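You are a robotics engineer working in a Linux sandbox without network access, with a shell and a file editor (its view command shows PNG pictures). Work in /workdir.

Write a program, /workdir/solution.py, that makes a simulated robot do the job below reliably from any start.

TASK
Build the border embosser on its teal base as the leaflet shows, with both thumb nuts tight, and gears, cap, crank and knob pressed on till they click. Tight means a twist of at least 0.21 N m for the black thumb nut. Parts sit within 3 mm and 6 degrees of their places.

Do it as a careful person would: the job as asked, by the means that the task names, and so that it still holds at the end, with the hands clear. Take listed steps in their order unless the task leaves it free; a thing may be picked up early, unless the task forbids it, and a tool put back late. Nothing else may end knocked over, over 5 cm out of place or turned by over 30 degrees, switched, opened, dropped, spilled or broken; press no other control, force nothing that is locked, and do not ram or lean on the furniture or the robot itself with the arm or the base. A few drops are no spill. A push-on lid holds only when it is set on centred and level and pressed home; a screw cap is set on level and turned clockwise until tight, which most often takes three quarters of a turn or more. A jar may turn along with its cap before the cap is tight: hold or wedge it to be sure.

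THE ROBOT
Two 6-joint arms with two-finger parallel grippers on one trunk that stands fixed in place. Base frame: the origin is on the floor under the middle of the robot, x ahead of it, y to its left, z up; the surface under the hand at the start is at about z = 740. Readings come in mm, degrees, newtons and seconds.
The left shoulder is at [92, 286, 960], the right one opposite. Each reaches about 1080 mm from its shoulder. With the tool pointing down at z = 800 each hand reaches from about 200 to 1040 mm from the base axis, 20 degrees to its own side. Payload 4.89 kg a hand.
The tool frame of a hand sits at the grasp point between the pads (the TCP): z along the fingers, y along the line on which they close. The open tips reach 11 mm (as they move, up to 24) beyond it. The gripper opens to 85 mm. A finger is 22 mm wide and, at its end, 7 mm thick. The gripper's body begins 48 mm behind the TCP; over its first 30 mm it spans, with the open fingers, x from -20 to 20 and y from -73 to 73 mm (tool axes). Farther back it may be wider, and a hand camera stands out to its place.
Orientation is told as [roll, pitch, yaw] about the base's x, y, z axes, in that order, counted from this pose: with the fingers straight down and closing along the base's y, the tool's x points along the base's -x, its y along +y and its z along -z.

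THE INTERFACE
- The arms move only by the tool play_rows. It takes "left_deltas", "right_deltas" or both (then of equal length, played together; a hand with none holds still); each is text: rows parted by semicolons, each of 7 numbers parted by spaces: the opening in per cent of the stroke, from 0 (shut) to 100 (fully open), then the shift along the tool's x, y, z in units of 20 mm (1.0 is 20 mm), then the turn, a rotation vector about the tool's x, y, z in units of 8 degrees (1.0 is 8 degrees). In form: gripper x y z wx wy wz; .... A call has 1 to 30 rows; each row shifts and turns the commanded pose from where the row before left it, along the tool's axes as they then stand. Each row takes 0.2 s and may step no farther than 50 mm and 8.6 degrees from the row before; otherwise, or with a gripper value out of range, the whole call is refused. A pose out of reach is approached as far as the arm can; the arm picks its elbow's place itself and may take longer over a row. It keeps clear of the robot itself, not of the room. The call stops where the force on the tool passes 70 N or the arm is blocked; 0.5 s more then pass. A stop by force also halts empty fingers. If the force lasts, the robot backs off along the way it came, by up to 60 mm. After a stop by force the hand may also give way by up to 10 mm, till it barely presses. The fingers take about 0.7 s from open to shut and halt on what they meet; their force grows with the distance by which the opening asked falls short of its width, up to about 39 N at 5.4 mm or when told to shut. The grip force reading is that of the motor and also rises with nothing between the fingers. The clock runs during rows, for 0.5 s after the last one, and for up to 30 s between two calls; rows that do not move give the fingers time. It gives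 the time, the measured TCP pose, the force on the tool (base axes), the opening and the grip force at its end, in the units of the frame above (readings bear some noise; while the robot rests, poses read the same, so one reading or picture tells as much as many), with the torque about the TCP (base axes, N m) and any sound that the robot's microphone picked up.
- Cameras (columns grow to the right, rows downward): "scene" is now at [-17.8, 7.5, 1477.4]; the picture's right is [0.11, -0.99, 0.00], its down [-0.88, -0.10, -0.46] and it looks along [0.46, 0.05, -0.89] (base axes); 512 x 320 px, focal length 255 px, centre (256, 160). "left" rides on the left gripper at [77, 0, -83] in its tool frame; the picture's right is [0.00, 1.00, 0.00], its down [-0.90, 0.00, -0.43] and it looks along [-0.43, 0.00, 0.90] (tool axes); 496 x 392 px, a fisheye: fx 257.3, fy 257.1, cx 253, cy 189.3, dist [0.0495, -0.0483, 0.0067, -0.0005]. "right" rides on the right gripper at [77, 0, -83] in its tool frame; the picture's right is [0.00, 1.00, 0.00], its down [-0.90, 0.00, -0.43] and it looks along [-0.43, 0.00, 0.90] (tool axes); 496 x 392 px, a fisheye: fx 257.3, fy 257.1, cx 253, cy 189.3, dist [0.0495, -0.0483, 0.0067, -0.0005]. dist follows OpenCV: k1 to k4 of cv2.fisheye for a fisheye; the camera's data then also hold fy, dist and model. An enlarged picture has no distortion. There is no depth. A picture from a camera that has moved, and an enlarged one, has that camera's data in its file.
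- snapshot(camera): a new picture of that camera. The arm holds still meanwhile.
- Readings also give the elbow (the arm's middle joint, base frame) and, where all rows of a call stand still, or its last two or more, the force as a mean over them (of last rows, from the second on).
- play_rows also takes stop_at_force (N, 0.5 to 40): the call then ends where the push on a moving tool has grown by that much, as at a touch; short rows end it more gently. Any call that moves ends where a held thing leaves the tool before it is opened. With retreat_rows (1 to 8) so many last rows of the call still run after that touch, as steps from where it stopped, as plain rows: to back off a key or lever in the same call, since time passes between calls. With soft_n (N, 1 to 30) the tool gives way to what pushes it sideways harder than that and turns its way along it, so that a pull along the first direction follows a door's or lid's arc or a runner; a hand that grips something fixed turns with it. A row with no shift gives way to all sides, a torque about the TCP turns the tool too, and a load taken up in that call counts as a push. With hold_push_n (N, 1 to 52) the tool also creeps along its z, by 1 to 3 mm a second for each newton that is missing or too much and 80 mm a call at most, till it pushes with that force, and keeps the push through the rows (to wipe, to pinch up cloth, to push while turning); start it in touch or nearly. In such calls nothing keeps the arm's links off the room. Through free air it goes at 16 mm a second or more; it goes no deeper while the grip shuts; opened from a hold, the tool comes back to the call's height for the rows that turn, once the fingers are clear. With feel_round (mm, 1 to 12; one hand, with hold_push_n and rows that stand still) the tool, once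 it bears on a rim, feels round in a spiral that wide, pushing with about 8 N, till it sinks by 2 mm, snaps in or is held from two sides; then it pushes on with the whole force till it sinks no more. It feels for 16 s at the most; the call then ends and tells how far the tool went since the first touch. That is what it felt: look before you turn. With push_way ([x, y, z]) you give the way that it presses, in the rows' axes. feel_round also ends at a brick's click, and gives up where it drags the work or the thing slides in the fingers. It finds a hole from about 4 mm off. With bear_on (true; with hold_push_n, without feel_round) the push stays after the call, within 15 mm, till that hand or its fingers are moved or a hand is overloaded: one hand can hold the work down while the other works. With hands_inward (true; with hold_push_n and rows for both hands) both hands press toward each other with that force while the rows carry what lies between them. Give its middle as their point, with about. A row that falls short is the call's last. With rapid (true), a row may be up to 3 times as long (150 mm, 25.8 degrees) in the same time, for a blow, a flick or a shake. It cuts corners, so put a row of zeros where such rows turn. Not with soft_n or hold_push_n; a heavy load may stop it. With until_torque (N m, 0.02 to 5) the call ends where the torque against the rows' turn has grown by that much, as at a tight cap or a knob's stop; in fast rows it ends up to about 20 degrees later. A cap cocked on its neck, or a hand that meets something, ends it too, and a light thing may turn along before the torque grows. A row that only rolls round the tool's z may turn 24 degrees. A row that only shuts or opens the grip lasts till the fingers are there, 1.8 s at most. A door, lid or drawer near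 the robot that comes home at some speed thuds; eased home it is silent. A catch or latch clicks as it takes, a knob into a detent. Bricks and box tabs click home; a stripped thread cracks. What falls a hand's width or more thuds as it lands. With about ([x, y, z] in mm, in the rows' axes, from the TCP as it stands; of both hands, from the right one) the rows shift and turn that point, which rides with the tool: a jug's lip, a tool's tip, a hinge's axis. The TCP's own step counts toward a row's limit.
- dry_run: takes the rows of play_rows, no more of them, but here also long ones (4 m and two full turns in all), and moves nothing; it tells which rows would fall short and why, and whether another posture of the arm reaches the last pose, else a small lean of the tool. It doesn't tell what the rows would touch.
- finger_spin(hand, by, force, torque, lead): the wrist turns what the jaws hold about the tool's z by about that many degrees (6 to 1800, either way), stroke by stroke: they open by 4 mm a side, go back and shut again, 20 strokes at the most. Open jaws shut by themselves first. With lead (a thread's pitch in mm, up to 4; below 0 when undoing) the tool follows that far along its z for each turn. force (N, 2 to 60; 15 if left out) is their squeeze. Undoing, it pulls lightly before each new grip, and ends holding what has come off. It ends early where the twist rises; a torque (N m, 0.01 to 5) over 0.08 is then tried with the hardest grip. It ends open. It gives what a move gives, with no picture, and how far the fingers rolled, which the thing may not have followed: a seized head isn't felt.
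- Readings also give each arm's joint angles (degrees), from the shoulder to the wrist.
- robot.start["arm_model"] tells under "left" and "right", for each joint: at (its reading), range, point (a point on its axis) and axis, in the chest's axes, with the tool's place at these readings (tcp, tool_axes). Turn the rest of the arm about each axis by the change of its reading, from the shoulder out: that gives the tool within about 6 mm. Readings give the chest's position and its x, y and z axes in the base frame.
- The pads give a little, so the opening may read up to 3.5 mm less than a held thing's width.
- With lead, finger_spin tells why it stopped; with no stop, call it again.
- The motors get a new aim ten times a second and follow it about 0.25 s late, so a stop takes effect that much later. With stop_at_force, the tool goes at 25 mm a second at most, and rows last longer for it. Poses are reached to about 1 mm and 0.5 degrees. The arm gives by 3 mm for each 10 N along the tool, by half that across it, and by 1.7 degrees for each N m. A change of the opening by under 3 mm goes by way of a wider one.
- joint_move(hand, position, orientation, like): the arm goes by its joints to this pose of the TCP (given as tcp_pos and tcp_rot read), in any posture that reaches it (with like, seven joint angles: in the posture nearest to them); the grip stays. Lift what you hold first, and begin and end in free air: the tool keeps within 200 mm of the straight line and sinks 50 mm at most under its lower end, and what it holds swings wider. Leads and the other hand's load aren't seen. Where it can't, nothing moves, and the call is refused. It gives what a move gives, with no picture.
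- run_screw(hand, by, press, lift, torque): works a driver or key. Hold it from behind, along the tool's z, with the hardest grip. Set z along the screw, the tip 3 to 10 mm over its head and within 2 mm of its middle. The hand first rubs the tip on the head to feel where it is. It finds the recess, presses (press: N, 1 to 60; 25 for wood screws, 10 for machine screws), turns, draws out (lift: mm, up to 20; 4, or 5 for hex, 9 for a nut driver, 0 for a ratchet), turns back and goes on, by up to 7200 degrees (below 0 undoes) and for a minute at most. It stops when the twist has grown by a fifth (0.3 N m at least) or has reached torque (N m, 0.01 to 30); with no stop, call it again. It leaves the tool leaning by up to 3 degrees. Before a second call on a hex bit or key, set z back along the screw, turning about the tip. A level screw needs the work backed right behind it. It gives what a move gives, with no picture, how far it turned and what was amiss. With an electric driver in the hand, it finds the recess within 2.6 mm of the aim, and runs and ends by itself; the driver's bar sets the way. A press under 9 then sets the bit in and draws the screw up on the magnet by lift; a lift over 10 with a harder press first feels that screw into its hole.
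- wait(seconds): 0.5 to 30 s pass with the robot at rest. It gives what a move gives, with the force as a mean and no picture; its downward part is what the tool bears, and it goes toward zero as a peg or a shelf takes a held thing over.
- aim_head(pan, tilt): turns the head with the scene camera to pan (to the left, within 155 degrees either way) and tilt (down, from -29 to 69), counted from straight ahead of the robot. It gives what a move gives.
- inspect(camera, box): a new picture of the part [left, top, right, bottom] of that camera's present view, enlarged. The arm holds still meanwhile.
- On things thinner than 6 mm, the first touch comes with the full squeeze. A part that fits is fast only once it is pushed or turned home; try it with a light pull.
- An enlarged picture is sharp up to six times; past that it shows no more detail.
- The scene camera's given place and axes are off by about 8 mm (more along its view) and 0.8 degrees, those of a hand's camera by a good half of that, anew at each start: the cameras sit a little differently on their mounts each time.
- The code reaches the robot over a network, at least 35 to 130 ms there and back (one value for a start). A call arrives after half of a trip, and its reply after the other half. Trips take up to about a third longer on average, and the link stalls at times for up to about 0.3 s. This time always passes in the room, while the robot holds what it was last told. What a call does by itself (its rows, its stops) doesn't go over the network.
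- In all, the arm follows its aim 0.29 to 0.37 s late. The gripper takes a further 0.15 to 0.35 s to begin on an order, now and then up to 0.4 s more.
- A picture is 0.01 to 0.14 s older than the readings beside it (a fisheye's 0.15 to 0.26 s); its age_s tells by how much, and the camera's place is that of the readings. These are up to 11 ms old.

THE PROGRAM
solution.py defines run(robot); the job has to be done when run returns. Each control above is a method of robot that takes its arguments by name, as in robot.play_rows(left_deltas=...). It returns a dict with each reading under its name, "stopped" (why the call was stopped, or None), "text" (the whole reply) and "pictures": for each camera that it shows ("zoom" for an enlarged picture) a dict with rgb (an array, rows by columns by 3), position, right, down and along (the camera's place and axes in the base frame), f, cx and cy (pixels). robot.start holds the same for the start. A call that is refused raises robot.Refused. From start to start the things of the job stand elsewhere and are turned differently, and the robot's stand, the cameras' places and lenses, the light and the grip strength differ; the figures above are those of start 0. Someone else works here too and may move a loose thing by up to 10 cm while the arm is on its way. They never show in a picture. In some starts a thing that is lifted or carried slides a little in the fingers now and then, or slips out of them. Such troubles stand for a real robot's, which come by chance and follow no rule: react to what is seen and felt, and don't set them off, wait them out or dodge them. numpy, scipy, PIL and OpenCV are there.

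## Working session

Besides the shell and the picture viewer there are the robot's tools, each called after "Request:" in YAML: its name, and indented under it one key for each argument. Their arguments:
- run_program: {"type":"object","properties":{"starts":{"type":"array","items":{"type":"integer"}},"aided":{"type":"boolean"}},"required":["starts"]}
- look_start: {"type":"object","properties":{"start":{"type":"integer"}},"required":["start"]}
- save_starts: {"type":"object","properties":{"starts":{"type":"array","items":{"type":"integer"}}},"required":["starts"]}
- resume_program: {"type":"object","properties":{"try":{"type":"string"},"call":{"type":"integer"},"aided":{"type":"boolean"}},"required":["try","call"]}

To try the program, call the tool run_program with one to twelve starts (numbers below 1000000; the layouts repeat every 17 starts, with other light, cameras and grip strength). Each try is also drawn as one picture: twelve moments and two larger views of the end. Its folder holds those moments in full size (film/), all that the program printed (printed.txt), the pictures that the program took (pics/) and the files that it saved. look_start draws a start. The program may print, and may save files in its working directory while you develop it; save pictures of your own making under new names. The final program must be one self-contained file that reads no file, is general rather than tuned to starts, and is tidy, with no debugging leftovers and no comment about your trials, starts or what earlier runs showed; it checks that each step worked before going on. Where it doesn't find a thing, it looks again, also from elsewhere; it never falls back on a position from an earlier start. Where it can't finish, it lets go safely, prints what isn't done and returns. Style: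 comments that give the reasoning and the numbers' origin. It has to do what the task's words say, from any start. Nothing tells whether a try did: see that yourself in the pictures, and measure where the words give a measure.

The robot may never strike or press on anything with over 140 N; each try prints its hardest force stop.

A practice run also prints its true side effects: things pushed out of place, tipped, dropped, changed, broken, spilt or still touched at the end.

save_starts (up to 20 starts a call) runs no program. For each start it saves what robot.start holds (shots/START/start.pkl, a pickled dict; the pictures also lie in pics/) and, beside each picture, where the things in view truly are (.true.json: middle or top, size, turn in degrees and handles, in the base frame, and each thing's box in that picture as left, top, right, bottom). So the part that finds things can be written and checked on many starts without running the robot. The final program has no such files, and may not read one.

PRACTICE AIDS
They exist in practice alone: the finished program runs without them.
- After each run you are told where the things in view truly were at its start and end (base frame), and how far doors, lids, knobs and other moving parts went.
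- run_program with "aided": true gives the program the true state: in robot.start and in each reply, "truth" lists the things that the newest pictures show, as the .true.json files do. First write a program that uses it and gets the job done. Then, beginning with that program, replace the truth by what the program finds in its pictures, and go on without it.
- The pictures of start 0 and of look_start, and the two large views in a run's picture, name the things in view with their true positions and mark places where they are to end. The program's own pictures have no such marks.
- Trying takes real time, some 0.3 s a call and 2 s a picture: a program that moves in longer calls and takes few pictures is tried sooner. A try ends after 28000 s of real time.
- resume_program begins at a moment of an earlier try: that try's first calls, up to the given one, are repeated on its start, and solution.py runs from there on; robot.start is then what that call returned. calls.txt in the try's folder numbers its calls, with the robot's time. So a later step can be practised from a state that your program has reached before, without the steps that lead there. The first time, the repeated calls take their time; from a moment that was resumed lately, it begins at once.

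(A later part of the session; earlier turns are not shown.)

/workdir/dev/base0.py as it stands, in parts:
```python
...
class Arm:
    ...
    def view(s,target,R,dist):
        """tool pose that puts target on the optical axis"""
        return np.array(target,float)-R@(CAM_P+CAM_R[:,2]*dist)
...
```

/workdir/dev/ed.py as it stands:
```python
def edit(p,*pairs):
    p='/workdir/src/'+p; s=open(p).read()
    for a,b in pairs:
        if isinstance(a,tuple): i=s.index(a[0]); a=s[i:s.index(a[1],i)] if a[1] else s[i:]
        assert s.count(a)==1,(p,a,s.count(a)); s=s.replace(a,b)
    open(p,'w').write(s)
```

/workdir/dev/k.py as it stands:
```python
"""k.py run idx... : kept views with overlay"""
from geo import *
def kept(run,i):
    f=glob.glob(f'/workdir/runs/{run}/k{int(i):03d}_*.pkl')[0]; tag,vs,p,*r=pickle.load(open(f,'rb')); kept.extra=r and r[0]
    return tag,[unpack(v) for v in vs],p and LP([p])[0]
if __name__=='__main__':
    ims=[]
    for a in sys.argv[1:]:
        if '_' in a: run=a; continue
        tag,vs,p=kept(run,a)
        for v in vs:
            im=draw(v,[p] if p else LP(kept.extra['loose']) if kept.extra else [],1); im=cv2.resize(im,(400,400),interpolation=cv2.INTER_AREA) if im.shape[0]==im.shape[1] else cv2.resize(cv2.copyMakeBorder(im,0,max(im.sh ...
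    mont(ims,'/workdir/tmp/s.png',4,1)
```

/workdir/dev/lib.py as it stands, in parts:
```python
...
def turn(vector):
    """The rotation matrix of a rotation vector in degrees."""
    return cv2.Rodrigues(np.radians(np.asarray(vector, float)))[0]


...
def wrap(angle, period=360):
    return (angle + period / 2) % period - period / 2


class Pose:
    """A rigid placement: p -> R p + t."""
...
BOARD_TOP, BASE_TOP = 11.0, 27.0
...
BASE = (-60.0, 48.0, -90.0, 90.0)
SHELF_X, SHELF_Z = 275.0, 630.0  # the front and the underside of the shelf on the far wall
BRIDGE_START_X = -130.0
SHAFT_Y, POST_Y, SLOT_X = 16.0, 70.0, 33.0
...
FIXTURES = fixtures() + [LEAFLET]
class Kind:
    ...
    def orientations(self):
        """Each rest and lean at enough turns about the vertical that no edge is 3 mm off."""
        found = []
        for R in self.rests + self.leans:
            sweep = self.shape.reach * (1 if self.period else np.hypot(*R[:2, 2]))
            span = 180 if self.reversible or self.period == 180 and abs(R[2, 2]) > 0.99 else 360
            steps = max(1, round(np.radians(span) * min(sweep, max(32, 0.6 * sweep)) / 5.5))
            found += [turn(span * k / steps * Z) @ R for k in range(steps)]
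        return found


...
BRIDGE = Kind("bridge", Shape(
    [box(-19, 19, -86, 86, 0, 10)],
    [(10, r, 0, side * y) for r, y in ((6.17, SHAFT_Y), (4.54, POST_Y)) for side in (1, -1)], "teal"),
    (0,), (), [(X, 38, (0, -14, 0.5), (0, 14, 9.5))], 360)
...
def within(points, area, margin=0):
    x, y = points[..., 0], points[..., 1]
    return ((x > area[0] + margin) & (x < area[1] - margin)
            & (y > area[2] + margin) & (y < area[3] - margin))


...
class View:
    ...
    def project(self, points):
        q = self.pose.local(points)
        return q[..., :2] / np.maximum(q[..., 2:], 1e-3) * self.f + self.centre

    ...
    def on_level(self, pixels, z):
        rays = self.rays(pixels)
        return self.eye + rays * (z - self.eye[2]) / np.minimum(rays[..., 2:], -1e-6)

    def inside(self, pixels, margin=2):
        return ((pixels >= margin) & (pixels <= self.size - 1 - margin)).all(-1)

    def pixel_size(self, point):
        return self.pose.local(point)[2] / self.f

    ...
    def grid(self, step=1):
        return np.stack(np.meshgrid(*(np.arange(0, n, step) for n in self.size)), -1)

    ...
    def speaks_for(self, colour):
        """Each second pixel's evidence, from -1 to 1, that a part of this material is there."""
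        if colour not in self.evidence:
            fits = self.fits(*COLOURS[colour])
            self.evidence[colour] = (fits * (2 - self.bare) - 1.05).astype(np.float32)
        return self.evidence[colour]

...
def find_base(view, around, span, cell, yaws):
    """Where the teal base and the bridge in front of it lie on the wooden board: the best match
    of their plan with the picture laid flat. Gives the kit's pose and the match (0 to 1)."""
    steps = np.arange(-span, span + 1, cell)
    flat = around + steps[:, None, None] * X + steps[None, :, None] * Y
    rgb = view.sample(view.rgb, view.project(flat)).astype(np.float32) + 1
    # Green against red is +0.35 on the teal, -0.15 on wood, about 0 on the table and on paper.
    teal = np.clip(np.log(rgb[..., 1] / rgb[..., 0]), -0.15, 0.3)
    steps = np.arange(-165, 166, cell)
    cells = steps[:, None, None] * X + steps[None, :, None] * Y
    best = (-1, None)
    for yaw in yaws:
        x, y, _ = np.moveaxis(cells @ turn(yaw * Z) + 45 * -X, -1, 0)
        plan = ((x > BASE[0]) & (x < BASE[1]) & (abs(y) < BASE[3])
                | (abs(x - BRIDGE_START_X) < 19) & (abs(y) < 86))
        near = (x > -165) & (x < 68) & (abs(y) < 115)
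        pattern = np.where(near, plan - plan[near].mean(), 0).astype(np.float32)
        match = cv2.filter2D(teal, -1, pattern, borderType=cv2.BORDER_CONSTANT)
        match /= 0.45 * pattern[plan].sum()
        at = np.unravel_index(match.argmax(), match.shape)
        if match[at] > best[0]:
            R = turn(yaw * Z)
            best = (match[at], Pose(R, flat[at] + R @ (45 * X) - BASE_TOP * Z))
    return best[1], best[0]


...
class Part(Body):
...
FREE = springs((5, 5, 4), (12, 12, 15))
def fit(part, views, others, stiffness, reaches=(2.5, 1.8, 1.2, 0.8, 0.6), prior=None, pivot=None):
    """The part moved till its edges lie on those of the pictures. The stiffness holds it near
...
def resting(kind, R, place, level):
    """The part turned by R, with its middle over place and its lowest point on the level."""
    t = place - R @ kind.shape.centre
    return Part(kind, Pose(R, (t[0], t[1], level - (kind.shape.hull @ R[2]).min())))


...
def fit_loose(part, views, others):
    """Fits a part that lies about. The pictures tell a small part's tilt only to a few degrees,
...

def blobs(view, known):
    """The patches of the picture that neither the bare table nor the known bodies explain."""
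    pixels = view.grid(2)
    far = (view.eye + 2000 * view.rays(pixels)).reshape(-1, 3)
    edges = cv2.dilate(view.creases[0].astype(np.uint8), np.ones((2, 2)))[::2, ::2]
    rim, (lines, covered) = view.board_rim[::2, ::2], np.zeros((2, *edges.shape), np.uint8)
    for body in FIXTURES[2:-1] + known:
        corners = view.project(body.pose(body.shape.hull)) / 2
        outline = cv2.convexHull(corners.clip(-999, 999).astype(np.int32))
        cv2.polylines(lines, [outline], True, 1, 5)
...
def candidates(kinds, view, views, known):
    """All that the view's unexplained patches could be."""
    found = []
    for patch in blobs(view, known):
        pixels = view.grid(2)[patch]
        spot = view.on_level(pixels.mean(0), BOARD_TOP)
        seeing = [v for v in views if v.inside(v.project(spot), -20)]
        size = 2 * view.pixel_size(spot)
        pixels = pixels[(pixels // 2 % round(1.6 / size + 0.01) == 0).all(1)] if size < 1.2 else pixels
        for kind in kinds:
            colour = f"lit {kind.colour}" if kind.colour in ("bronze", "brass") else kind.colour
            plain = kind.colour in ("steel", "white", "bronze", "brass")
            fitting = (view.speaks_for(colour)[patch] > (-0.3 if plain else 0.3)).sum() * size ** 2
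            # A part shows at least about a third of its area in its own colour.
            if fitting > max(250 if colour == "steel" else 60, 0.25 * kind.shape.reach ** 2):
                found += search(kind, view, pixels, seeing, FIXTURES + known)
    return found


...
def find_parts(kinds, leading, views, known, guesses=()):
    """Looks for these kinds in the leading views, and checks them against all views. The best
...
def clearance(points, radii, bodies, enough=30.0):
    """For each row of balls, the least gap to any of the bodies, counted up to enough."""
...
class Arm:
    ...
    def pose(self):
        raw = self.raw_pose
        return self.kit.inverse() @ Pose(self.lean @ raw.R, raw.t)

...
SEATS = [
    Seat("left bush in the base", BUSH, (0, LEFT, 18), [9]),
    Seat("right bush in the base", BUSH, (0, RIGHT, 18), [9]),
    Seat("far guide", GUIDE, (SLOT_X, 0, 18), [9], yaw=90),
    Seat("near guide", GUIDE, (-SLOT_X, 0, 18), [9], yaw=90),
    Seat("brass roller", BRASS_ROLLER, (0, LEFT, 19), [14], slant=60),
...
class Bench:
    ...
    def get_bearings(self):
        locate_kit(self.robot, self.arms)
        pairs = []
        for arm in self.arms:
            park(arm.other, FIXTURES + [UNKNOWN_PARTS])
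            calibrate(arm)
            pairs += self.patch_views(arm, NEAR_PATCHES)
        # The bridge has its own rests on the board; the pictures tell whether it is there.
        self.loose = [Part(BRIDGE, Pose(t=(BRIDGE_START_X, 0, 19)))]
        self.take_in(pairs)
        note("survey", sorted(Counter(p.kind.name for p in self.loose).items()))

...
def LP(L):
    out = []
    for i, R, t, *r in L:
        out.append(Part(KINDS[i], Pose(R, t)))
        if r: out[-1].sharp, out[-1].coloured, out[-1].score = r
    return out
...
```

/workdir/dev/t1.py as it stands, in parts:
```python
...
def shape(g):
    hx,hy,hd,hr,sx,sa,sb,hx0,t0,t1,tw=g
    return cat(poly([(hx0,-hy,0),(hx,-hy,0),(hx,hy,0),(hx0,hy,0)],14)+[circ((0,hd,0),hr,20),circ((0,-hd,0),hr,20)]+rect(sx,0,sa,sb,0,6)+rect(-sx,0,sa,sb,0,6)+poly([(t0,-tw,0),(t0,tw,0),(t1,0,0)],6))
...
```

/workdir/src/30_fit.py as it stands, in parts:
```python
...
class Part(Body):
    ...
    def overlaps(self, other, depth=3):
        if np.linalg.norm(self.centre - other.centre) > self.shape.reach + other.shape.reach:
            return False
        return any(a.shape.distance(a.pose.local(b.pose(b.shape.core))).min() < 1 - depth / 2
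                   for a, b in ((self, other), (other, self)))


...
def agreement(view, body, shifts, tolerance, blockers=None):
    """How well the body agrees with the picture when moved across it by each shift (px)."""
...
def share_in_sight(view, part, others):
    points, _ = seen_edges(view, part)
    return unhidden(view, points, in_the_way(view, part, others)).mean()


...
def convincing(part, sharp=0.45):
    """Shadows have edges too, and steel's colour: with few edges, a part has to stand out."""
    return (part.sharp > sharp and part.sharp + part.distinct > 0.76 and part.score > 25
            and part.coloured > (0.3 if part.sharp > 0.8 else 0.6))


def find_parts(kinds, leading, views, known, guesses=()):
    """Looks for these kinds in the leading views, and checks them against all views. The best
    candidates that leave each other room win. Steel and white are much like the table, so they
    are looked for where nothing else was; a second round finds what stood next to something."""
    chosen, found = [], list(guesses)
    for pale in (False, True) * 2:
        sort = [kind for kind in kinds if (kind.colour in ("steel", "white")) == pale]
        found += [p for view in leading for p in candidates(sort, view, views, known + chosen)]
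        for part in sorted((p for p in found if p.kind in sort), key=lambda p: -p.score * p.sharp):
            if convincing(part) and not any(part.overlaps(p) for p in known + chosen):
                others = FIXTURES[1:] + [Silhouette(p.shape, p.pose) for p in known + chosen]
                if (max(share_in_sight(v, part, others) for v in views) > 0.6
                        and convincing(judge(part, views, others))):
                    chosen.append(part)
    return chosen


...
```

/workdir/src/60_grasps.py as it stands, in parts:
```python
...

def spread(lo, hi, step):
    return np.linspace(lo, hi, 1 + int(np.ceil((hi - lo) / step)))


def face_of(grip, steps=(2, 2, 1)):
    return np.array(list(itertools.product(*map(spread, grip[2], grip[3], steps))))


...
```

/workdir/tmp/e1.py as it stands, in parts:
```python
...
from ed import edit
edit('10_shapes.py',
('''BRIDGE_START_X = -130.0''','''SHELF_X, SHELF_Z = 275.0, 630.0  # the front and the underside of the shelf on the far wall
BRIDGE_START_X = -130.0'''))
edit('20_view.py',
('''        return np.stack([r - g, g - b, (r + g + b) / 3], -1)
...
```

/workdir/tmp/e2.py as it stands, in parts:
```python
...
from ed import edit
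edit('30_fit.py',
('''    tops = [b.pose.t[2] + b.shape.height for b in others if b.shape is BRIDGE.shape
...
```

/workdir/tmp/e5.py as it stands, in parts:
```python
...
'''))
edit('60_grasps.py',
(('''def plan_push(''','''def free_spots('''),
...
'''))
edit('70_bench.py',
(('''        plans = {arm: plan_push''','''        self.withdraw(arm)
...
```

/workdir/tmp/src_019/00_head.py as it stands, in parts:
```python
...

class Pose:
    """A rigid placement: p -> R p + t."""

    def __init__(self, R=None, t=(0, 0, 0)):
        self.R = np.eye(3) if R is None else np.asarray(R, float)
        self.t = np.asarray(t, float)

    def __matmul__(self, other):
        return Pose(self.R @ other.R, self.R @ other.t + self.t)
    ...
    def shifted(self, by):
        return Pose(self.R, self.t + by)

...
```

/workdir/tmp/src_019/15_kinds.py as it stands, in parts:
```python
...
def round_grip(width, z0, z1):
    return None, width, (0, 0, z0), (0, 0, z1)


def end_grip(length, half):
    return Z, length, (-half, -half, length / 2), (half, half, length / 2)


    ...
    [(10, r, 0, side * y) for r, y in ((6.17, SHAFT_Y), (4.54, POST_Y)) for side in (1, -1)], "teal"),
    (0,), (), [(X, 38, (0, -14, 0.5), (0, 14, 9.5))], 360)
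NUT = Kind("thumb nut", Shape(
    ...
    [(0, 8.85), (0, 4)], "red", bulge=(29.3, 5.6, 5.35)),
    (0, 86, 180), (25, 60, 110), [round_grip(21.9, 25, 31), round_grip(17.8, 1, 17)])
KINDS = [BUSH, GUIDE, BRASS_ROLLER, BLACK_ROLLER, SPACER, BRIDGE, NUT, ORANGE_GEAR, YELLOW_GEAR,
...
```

View /workdir/tmp/s.png

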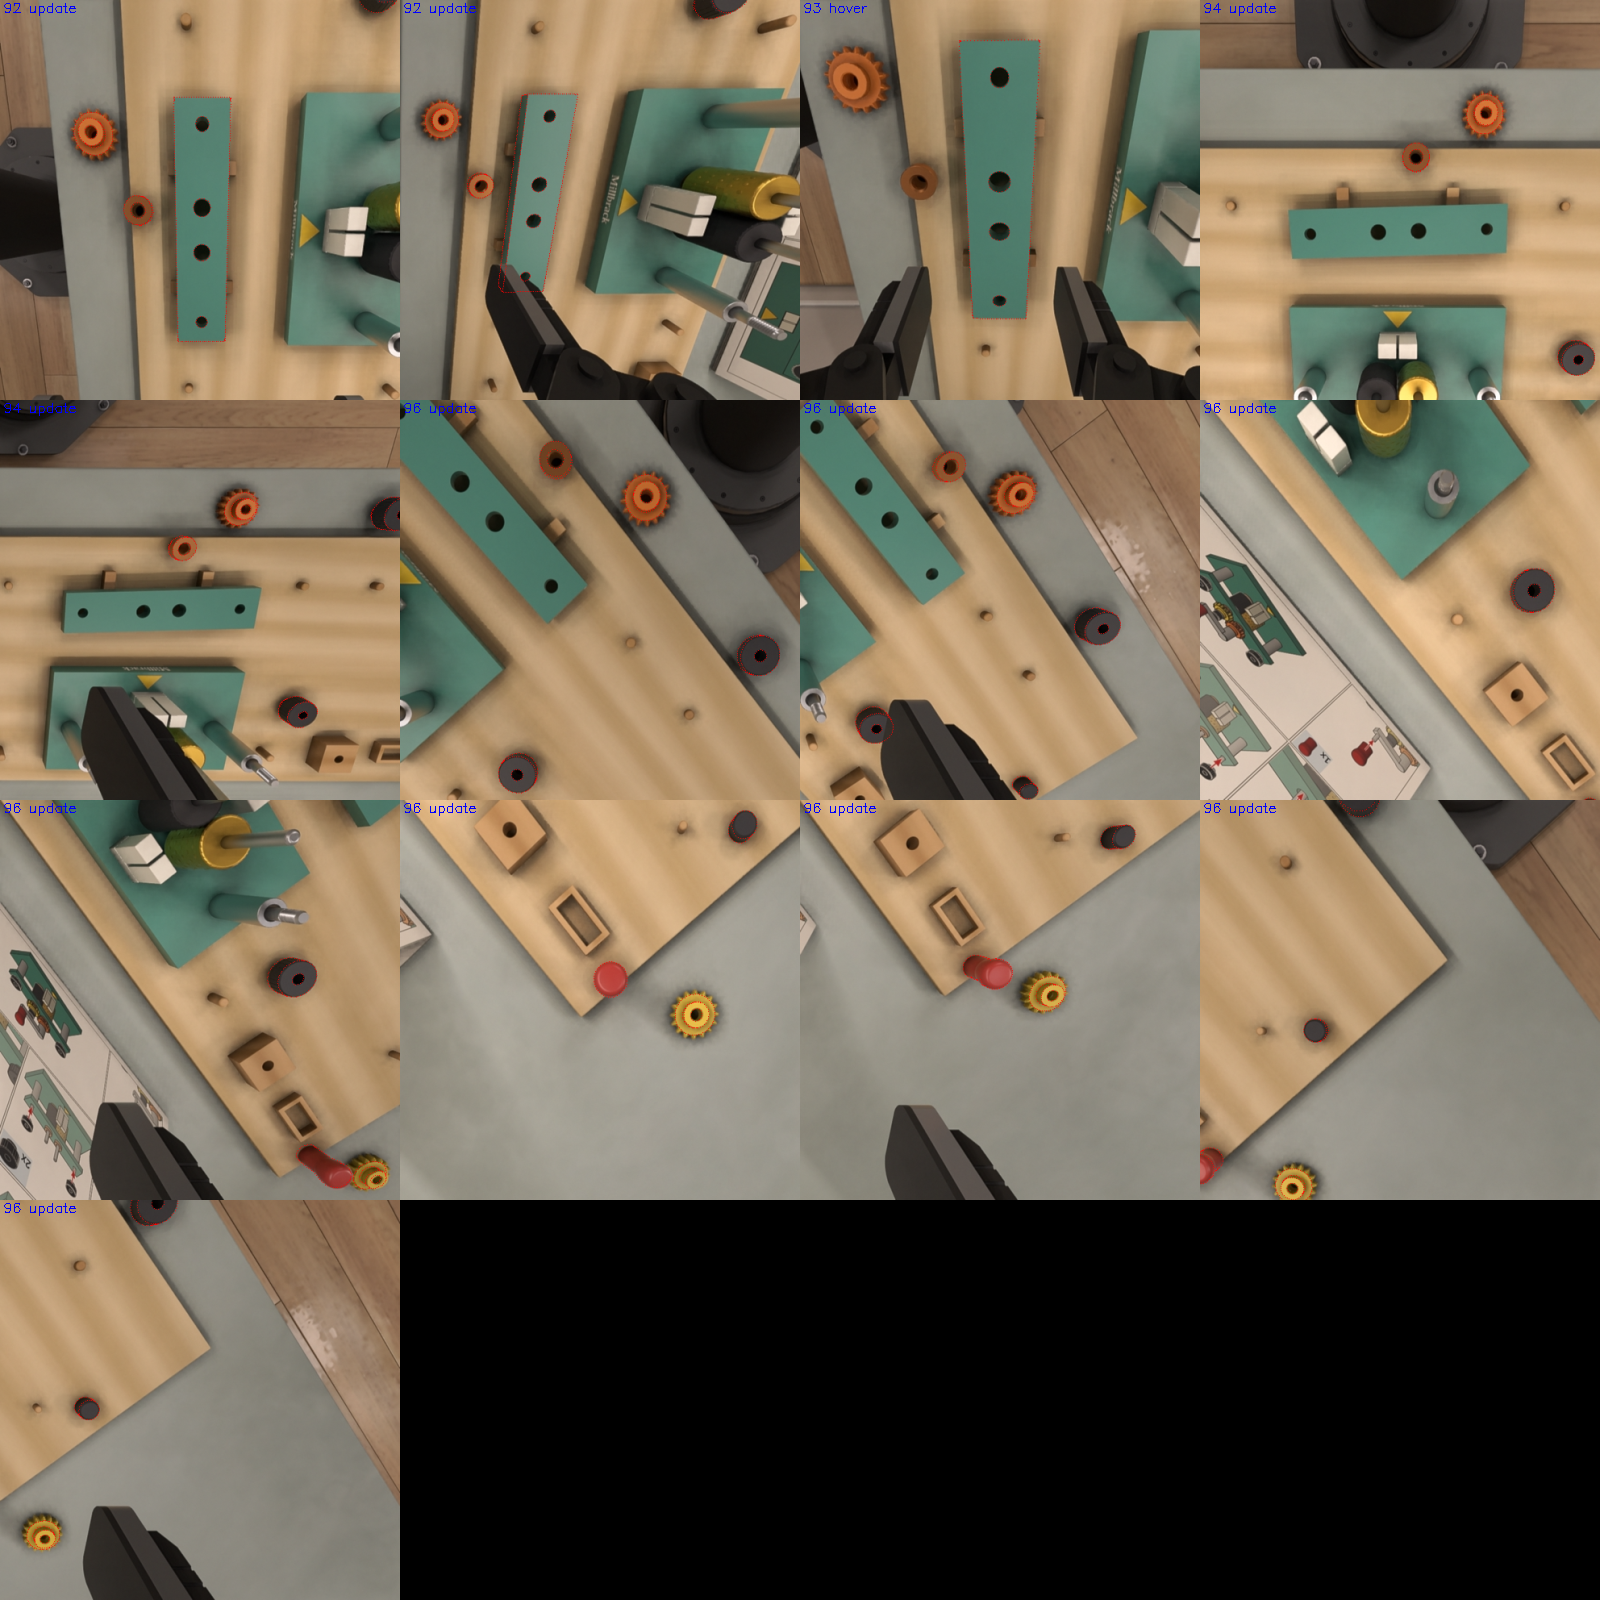

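```bash
cd /workdir/dev; cat ed.py; cat > e50.py <<'EOF'
from ed import edit
edit('30_fit.py',
(('def blobs(view, known):','    """The patches'),'''def search_bridge(view, views, others):
    """The bridge is too long for the plain search, but it is the only teal thing off the base.
    One of its ends may be out of the picture, so it is laid against each end of the patch."""
    labels, count = ndimage.label(ndimage.binary_opening(view.speaks_for("teal") > 0.5, iterations=2))
    found = []
    for patch, level in itertools.product(range(1, count + 1), (0, BOARD_TOP, BRIDGE_START.t[2])):
        spots = view.on_level(view.grid(2)[labels == patch], level + BRIDGE.shape.height)
        (x, y), sides, angle = cv2.minAreaRect(spots[:, :2].astype(np.float32))
        if min(sides) < 25 or max(sides) < 90:
            continue
        # Its two ends look alike; it is taken to have turned the shorter way.
        R = turn(wrap(angle + 90 * (sides[0] > sides[1]), 180) * Z)
        for side in (1, -1):
            place = (x, y, 0) + side * (BRIDGE.shape.half[0, 1] - max(sides) / 2) * R[:, 1]
            part = fit(resting(BRIDGE, R, place, level), views, others[1:], FREE, (9, 6, 4, 4))
            found.append(fit_loose(part, views, others))
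    return found


def blobs(view, known):
'''),
('''    found = []
    for patch in blobs(view, known):''','''    found = search_bridge(view, views, FIXTURES + known) if BRIDGE in kinds else []
    for patch in blobs(view, known):'''),
('''            if fitting > max(250 if colour == "steel" else 60, 0.25 * kind.shape.reach ** 2):
''','''            enough = max(250 if colour == "steel" else 60, 0.25 * kind.shape.reach ** 2)
            if fitting > enough and kind is not BRIDGE:
'''))
edit('10_shapes.py',('BRIDGE_START_X = -130.0','BRIDGE_START = Pose(t=(-130, 0, 19))  # on its two rests on the board'))
edit('20_view.py',('abs(x - BRIDGE_START_X)','abs(x - BRIDGE_START.t[0])'))
edit('70_bench.py',('Part(BRIDGE, Pose(t=(BRIDGE_START_X, 0, 19)))','Part(BRIDGE, BRIDGE_START)'))
EOF
python e50.py; cd ..; ./build.sh; grep -n "def blobs" -A 3 src/30_fit.py; grep -rn BRIDGE_START_X src dev/*.py | grep -v "dev/e[0-9]" | grep -v lib.py | cut -c1-150
cat > dev/t50.py <<'EOF'
from sim import *
run=sys.argv[1]
for i in sys.argv[2:]:
    tag,vs,p=kept(run,i); e=kept.extra; built=LP(e['built']); loose=[q for q in LP(e['loose']) if q.kind is not BRIDGE]
    t=time.time()
    for k in e['leading']:
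        for q in search_bridge(vs[k],vs,FIXTURES+built+loose): print(i,k,q.pose.t,round(q.pose.yaw,1),round(q.pose.tilt,1),round(q.sharp,2),round(q.coloured,2),round(q.score))
    f=find_parts([BRIDGE],[vs[k] for k in e['leading']],vs,built+loose)
    print('->',[(q.pose.t,round(q.pose.yaw,1)) for q in f],time.time()-t)
EOF
cd dev; python t50.py 022_start94 92 94 96 97
```

```text
def edit(p,*pairs):
    p='/workdir/src/'+p; s=open(p).read()
    for a,b in pairs:
        if isinstance(a,tuple): i=s.index(a[0]); a=s[i:s.index(a[1],i)] if a[1] else s[i:]
        assert s.count(a)==1,(p,a,s.count(a)); s=s.replace(a,b)
    open(p,'w').write(s)
311:def blobs(view, known):
312-    """The patches of the picture that neither the bare table nor the known bodies explain."""
313-    pixels = view.grid(2)
314-    far = (view.eye + 2000 * view.rays(pixels)).reshape(-1, 3)
92 0 [-130.5    -2.9    10.99] 0.1 0.1 0.43 0.9 975
92 0 [-130.52    4.33   11.02] 0.0 0.1 0.38 0.89 917
92 0 [-129.99    0.12   19.3 ] 0.0 0.2 0.98 0.95 1338
92 0 [-129.99    0.12   19.3 ] 0.0 0.2 0.98 0.95 1339
92 0 [-129.99    0.12   19.31] 0.0 0.3 0.98 0.95 1338
92 0 [-129.99    0.12   19.3 ] 0.0 0.3 0.98 0.95 1334
-> [(array([-129.99,    0.12,   19.3 ]), np.float64(0.0))] 3.281980037689209
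94 0 [-121.11   -1.28   10.99] 1.7 0.2 0.5 0.88 962
94 0 [-121.17    2.17   11.02] 1.6 0.6 0.48 0.89 984
94 0 [-121.15    0.41   18.99] 1.7 0.2 0.92 0.92 1317
94 0 [-121.14    0.41   18.99] 1.7 0.2 0.92 0.92 1318
94 0 [-121.14    0.41   18.99] 1.7 0.2 0.92 0.92 1318
94 0 [-121.14    0.41   18.99] 1.7 0.2 0.92 0.92 1317
-> [(array([-121.14,    0.41,   18.99]), np.float64(1.7))] 3.4544358253479004
96 0 [-121.72    5.58   10.98] 1.6 0.7 0.46 0.91 499
96 0 [-121.52   -0.03   11.02] 1.5 0.3 0.52 0.92 524
96 0 [-121.57    0.68   18.56] 1.6 2.0 0.84 0.96 630
96 0 [-121.57    0.67   18.57] 1.6 2.0 0.84 0.96 630
96 0 [-121.76    6.06   18.41] 1.6 2.3 0.6 0.92 536
96 0 [-121.57    0.68   18.57] 1.6 2.0 0.85 0.96 630
-> [(array([-121.57,    0.68,   18.57]), np.float64(1.6))] 11.755432367324829
97 0 [-121.22    0.67   11.01] 1.7 0.1 0.55 0.9 676
97 0 [-120.45  -24.5    11.01] 1.7 0.2 0.35 0.73 173
97 0 [-121.32    0.4    19.11] 1.7 0.2 0.95 0.96 918
97 0 [-120.38  -31.79   19.12] 1.7 0.2 0.5 0.68 168
97 0 [-121.32    0.4    19.11] 1.7 0.2 0.95 0.96 918
97 0 [-120.39  -31.8    19.12] 1.7 0.2 0.5 0.68 168
-> [] 9.429306268692017
```

```bash
cd /workdir; for r in runs/019_* runs/022_*; do awk '/=== step/{name=$6" "$7} / plan (left|right)/{print name, $5,$6,$7,sprintf("%.0f",$8)}' $r/printed.txt; done | sed -E 's/^(left|right|far|near) //; s/ after//' | sort | uniq -c | awk '$1>=3' | column -c 200; grep -n "CHAOS drop" -A 12 runs/022_start98/printed.txt | tail -32 | cut -c1-200
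```

```text
30-  352 k13   gripped 20.8 0.0 35.1 [ 0.58  0.07 -0.31] [-0.2  0.4  0.6]
31-right bush in the base: the fingers missed the bush
32-  357 k13 look round [  1.73 -14.46 125.66]
33-  370 k14   in seat [0.07 0.2  0.3 ] 0.74 0.96 0.76 106.14
34-  371 k15 retrieve (True, np.float64(3.2547789340193902))
35-  374 k15   hover [ 0.28 -0.47 -0.01] 0.96
36-  381 k16   gripped 20.8 20.9 42.7 [ 0.53 -0.32 -0.17] [ 0.6  0.4 -0.5]
--
52:  482 k23 CHAOS drop far guide [ 0.82  0.38 29.25]
53-far guide: the held thing left the tool
54-  488 k23 look round [33.9   0.23 94.4 ]
55-  507 k24   in seat [-0.65 -0.47 -6.05] 0.85 0.56 0.9 99.6
56-  508 k25 retrieve (True, np.float64(1.0189771525228644))
57-  513 k25   hover [-0.2   0.28 -0.  ] 0.38
58-  516 k26   short [  0.26  -0.9  -22.17] stopped in row 13 (right hand): the force on the tool changed by as much as was asked; the commanded pose now lies on the row's line, as far along as the to
59-far guide: the fingers did not get down to the guide
60-  519 k26 look round [ 37.09  -2.67 153.4 ]
61-  534 k27   in seat [0.   0.46 7.52] 0.15 0.36 0.82 56.64
62-  548 k29 examined guide [33.2   5.25 42.02] 81 [('guide', array([ 0.16,  1.17, -2.25]), 72, 0.87, 0.94)]
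63-  556 k29 plan left False 11.9 60 27.19 5 3.52
64-  561 k29   hover [-0.48 -0.29  0.07] 0.85
--
212: 1218 k97 CHAOS drop right bush in the bridge [13.1   6.22 64.7 ]
213-right bush in the bridge: the held thing left the tool
214- 1220 k97 look round [ 13.19  -9.46 179.2 ]
215- 1232 k98   in seat [-0.31  0.02 13.45] 0.13 0.3 0.22 -35.74
216- 1249 k100 examined bush [ 93.33 -10.32   8.23] 173 []
217- 1253 k101 examined bush [ 93.33 -10.32   8.23] 173 []
218- 1253 k101 look round [ 93.33 -10.32   8.23]
219-Stopped: no bush is to be seen.
220-Not done: right bush in the bridge, left thumb nut, right thumb nut, orange gear, yellow gear, cap, crank, knob.
221-                                                                                                                                                                                                    bash: column: command not found
```

```bash
cd /workdir; for r in runs/019_* runs/022_*; do awk '/=== step/{name=$6"_"$7} / plan (left|right)/{print name, $5,$6,$7,sprintf("%.0f",$8)}' $r/printed.txt; done | sed -E 's/^(left|right|far|near)_//; s/_after//' | sort | uniq -c | awk '$1>=3{printf "%s x%s: %s %s sl%s z%s; ", $2,$1,$3,$4,$5,$6}'; cd dev; python k.py 022_start98 98 99 022_start100 155 156; ls ../runs/022_start100 | grep -E "k15[3-9]"
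```

```text
black_roller x9: True 7.7 sl0 z70; brass_roller x9: True 7.7 sl0 z65; brass_roller x3: True 7.7 sl0 z79; bridge x10: True 38 sl0 z5; bush x33: False 20.8 sl0 z8; bush x3: False 20.8 sl45 z2; bush x57: True 20.8 sl0 z10; bush x7: True 20.8 sl0 z12; cap x10: True 15.8 sl0 z4; crank x5: False 17.7 sl90 z-20; crank x4: False 25 sl90 z-11; crank x3: False 67.4 sl45 z12; crank x4: True 17.7 sl0 z7; crank x4: True 17.7 sl0 z8; guide x4: True 11.9 sl0 z20; guide x20: True 29.8 sl0 z20; knob x4: False 21.9 sl45 z18; knob x10: True 21.9 sl0 z24; orange_gear x11: True 17.6 sl0 z10; spacer x3: False 17.7 sl45 z24; spacer x5: True 17.7 sl0 z13; spacer x12: True 17.7 sl0 z20; spacer x9: True 17.7 sl0 z21; thumb x22: True 28.3 sl0 z7; yellow_gear x10: True 17.6 sl0 z10; k153_hover.pkl
k154_hand.pkl
k155_update.pkl
k156_seat.pkl
k157_update.pkl
k158_update.pkl
k159_update.pkl
```

View /workdir/tmp/s.png

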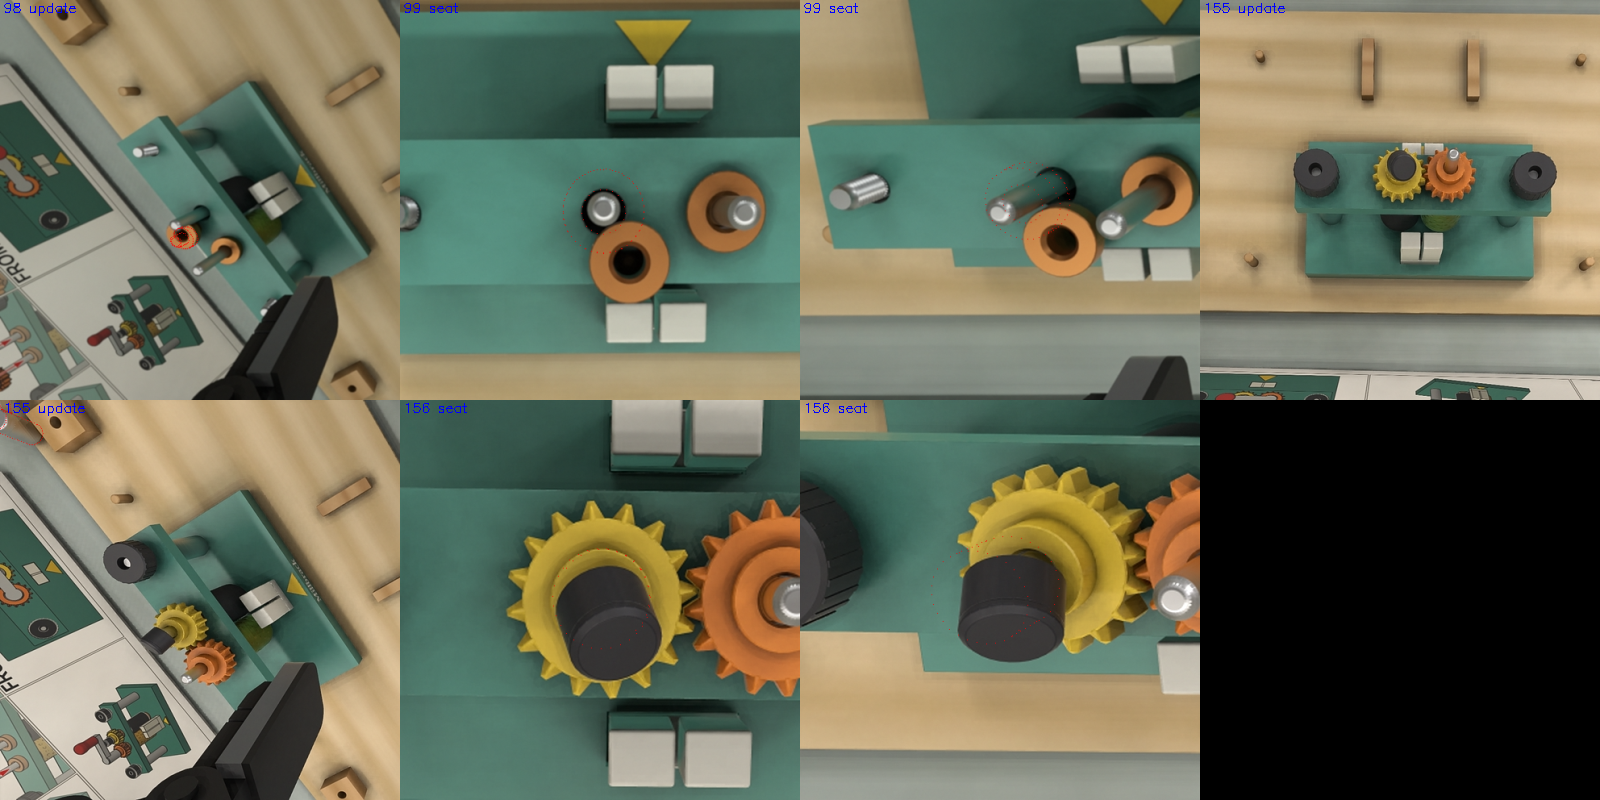

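```bash
cd /workdir/dev; cat > e51.py <<'EOF'
from ed import edit
edit('30_fit.py',
('def blobs(view, known):\n','''def search_aloft(kind, views, others):
    """Looks for a part that has fallen on what is built, and so may lie at any height and tilt:
    round the free spots that show the most of its colour in all views."""
    shape, found = kind.shape, []
    spots = np.array(list(itertools.product(*map(spread, (*BASE[::2], BASE_TOP), (*BASE[1::2], 150),
                                                 (3, 3, 3)))))
    gaps = clearance(spots[:, None], 0, others)
    spots = spots[(gaps > 3) & (gaps < min(shape.reach, 29))]
    worth = np.ones(len(spots))
    for view in views:
        blur = 0.25 * shape.reach / view.pixel_size(spots.mean(0))
        evidence = cv2.GaussianBlur(view.speaks_for(kind.colour), (0, 0), min(blur, 12))
        pixels = view.project(spots)
        seen = view.inside(pixels)
        x, y = (pixels[seen] / 2).astype(int).T
        worth[~seen], worth[seen] = -1, np.minimum(worth[seen], evidence[y, x])
    for _ in range(6):
        spot = spots[worth.argmax()]
        worth[np.linalg.norm(spots - spot, axis=1) < 0.7 * shape.reach] = -1
        guesses = [Part(kind, Pose(R, spot - R @ shape.centre)) for R in kind.orientations]
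        moves = 1.5 * np.array(list(itertools.product(range(-4, 5), repeat=3)))
        for guess in guesses:
            totals = sum(agreement(view, guess, view.project(spot + moves) - view.project(spot), 1.3)
                         for view in views)
            guess.pose, guess.score = guess.pose.shifted(moves[totals.argmax()]), totals.max()
        found += [fit(guess, views, others[1:], FREE)
                  for guess in sorted(guesses, key=lambda guess: -guess.score)[:4]]
    return [part for part in found if not any(part.overlaps(p) for p in others if p not in FIXTURES)]


def blobs(view, known):
'''),
('''                if (max(share_in_sight(v, part, others) for v in views) > 0.6
''','''                enough = 0.4 if part.kind is BRIDGE else 0.6
                if (max(share_in_sight(v, part, others) for v in views) > enough
'''))
edit('60_grasps.py',(('def spread(','def face_of'),''))
edit('00_head.py',('''class Pose:''','''def spread(lo, hi, step):
    return np.linspace(lo, hi, 1 + int(np.ceil((hi - lo) / step)))


class Pose:'''))
edit('15_kinds.py',('(0, -14, 0.5), (0, 14, 9.5))','(0, -14, 0.5), (0, 14, 8))'),
('''[round_grip(21.9, 25, 31), round_grip(17.8, 1, 17)])''','''[round_grip(21.9, 25, 31), round_grip(17.8, 1, 17), end_grip(34.6, 5)])'''))
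EOF
python e51.py; cd ..; ./build.sh
cat > dev/t51.py <<'EOF'
from sim import *
for run,i,k in [('022_start98',99,10),('022_start100',156,15),('022_start98',25,2)]+[tuple(a.split(',')) for a in sys.argv[1:]]:
    tag,vs,p=kept(run,i); e=kept.extra; built=LP(e['built']); loose=[q for q in LP(e['loose']) if not within(q.centre,BASE)]
    t=time.time(); f=search_aloft(SEATS[int(k)].kind,vs,FIXTURES+built+loose)
    print(run,i,tag,len(vs),round(time.time()-t,1),'old',p.centre,round(p.sharp,2),round(p.score))
    for q in sorted(f,key=lambda q:-q.score*q.sharp)[:4]: print('   ',q.centre,round(q.pose.tilt),round(q.sharp,2),round(q.coloured,2),round(q.distinct,2),round(q.score),convincing(q,.6))
EOF
cd dev; python t51.py; grep -n "in seat" ../runs/022_*/printed.txt | awk '{print}' | grep -B0 -E "in seat" >/dev/null; grep -A1 "look round" ../runs/022_*/printed.txt | grep "in seat" | sed -E 's/..\/runs\/022_//; s/\/printed.txt//; s/  +/ /g' | cut -c1-100
```

```text
022_start98 99 seat 2 2.6 old [ -0.27 -15.96 100.95] 0.3 -36
    [12.92 -9.08 96.92] 4 0.94 0.87 0.86 125 True
    [12.99 -9.09 96.88] 4 0.94 0.87 0.86 124 True
    [ 12.53  -9.47 105.82] 177 0.73 0.85 0.84 102 True
    [ 12.54  -9.44 105.85] 177 0.72 0.85 0.83 101 True
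022_start100 156 seat 2 1.9 old [ -0.61 -16.11 124.43] 0.41 21
    [  3.7  -14.88 122.62] 124 0.52 0.94 0.94 50 False
    [  4.09 -14.93 118.48] 125 0.53 0.93 0.92 47 False
    [  4.09 -14.93 118.48] 125 0.53 0.93 0.92 47 False
    [  4.09 -14.93 118.48] 125 0.53 0.93 0.92 47 False
022_start98 25 seat 2 5.7 old [32.61 -0.72 36.24] 0.56 100
    [32.68  7.39 43.28] 76 0.67 0.92 0.83 190 True
    [32.72 13.04 44.19] 82 0.64 0.93 0.79 181 True
    [32.69 11.51 43.11] 98 0.54 0.94 0.81 151 False
    [32.57 12.13 39.81] 179 0.58 0.97 0.85 126 False
start100- 331 k5 in seat [-1.47 0.5 -0.66] 1.26 0.48 0.11 1.32
start100- 894 k60 in seat [0.31 0.13 0.23] 0.3 0.94 0.94 92.71
start100- 1100 k79 in seat [-0.4 -0.41 14.79] 1.04 0.19 0.03 -70.41
start100- 1207 k90 in seat [ 0.29 -0.3 6.65] 0.66 0.19 0.0 -71.15
start100- 1277 k99 in seat [ 0.26 -0.33 0.29] 0.66 0.17 0.0 -71.83
start100- 1355 k109 in seat [ 0.06 -0.39 6.42] 0.41 0.19 0.0 -72.22
start100- 1593 k128 in seat [-0.29 0.05 -0.39] 0.29 0.18 0.03 -140.33
start100- 2564 k155 in seat [-0.68 -0.02 5.93] 0.99 0.41 0.75 20.6
start82- 347 k11 in seat [-0.2 0.35 5.29] 0.33 0.72 0.88 74.85
start82- 381 k14 in seat [0.22 0.04 0.26] 0.39 0.94 0.78 108.53
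start82- 537 k30 in seat [-0.71 -1.04 -7.53] 2.37 0.42 0.0 -88.97
start82- 1088 k89 in seat [-0.29 -0.35 -0.25] 0.48 0.96 0.88 118.29
start82- 1474 k108 in seat [-0.06 0.07 7.61] 0.5 0.93 0.98 183.36
start82- 1993 k121 in seat [ 0.38 -0.69 -0.94] 1.13 0.26 0.25 -108.4
start86- 647 k41 in seat [-0.73 -0.67 6.13] 0.75 0.75 0.7 59.14
start86- 781 k51 in seat [ 0.03 0.53 39.54] 2.18 0.15 0.64 -46.72
start86- 1101 k80 in seat [ 0.14 -0.18 10.52] 0.62 0.18 0.0 -72.32
start86- 1879 k110 in seat [-0.35 0.2 5.9 ] 1.57 0.7 0.97 58.88
start86- 1931 k115 in seat [-0.81 1.33 10.9 ] 1.99 0.49 0.01 -25.48
start86- 2043 k125 in seat [-1.11 0.31 0.94] 0.81 0.37 0.24 -82.32
start86- 2091 k129 in seat [-0.61 0.28 18.85] 1.7 0.35 0.28 -83.41
start86- 2344 k149 in seat [ 0.7 0.26 -0.36] 0.93 0.21 0.0 -93.87
start86- 2413 k157 in seat [ 0.5 0.39 -0.46] 1.66 0.22 0.0 -93.55
start89- 655 k41 in seat [-0.7 -0.42 42.28] 2.43 0.21 0.58 -37.49
start89- 756 k52 in seat [-0.29 0.13 0.7 ] 0.32 0.95 0.54 71.29
start89- 969 k71 in seat [-0.09 -0.59 22.42] 1.02 0.18 0.05 -69.23
start89- 1129 k86 in seat [ 0.01 -0.15 8.4 ] 0.21 0.18 0.0 -73.8
start89- 1183 k92 in seat [ 0.12 1.37 33.93] 2.06 0.72 0.92 97.35
start89- 1232 k97 in seat [-0.11 0.05 8.44] 0.26 0.19 0.0 -72.61
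start89- 2059 k137 in seat [-0.51 0.18 -1.47] 0.91 0.31 0.0 -86.29
start89- 2528 k165 in seat [ 0.05 0.18 -2.41] 0.66 0.29 0.0 -88.09
start94- 309 k5 in seat [-0.57 0.05 8.24] 1.56 0.37 0.61 8.46
start94- 442 k17 in seat [-0.03 -0.1 7.24] 0.05 0.13 0.0 -93.16
start94- 655 k40 in seat [-0.31 0.6 -8.59] 1.67 0.5 0.52 20.02
start94- 1183 k94 in seat [0. 0. 0.] 0.0 0.0 0.0 0.0
start98- 336 k11 in seat [-0.31 0.55 5.26] 0.25 0.69 0.89 71.14
start98- 370 k14 in seat [0.07 0.2 0.3 ] 0.74 0.96 0.76 106.14
start98- 507 k24 in seat [-0.65 -0.47 -6.05] 0.85 0.56 0.9 99.6
start98- 534 k27 in seat [0. 0.46 7.52] 0.15 0.36 0.82 56.64
start98- 1232 k98 in seat [-0.31 0.02 13.45] 0.13 0.3 0.22 -35.74
```

```bash
cd /workdir/dev; python k.py 022_start98 12 15 022_start82 12 022_start86 42 111; python - <<'EOF'
from PIL import Image
im=Image.open('/workdir/tmp/s.png'); im.resize((im.width*3//4,im.height*3//4)).save('/workdir/tmp/s.png')
EOF
```

```text
(no output)
```

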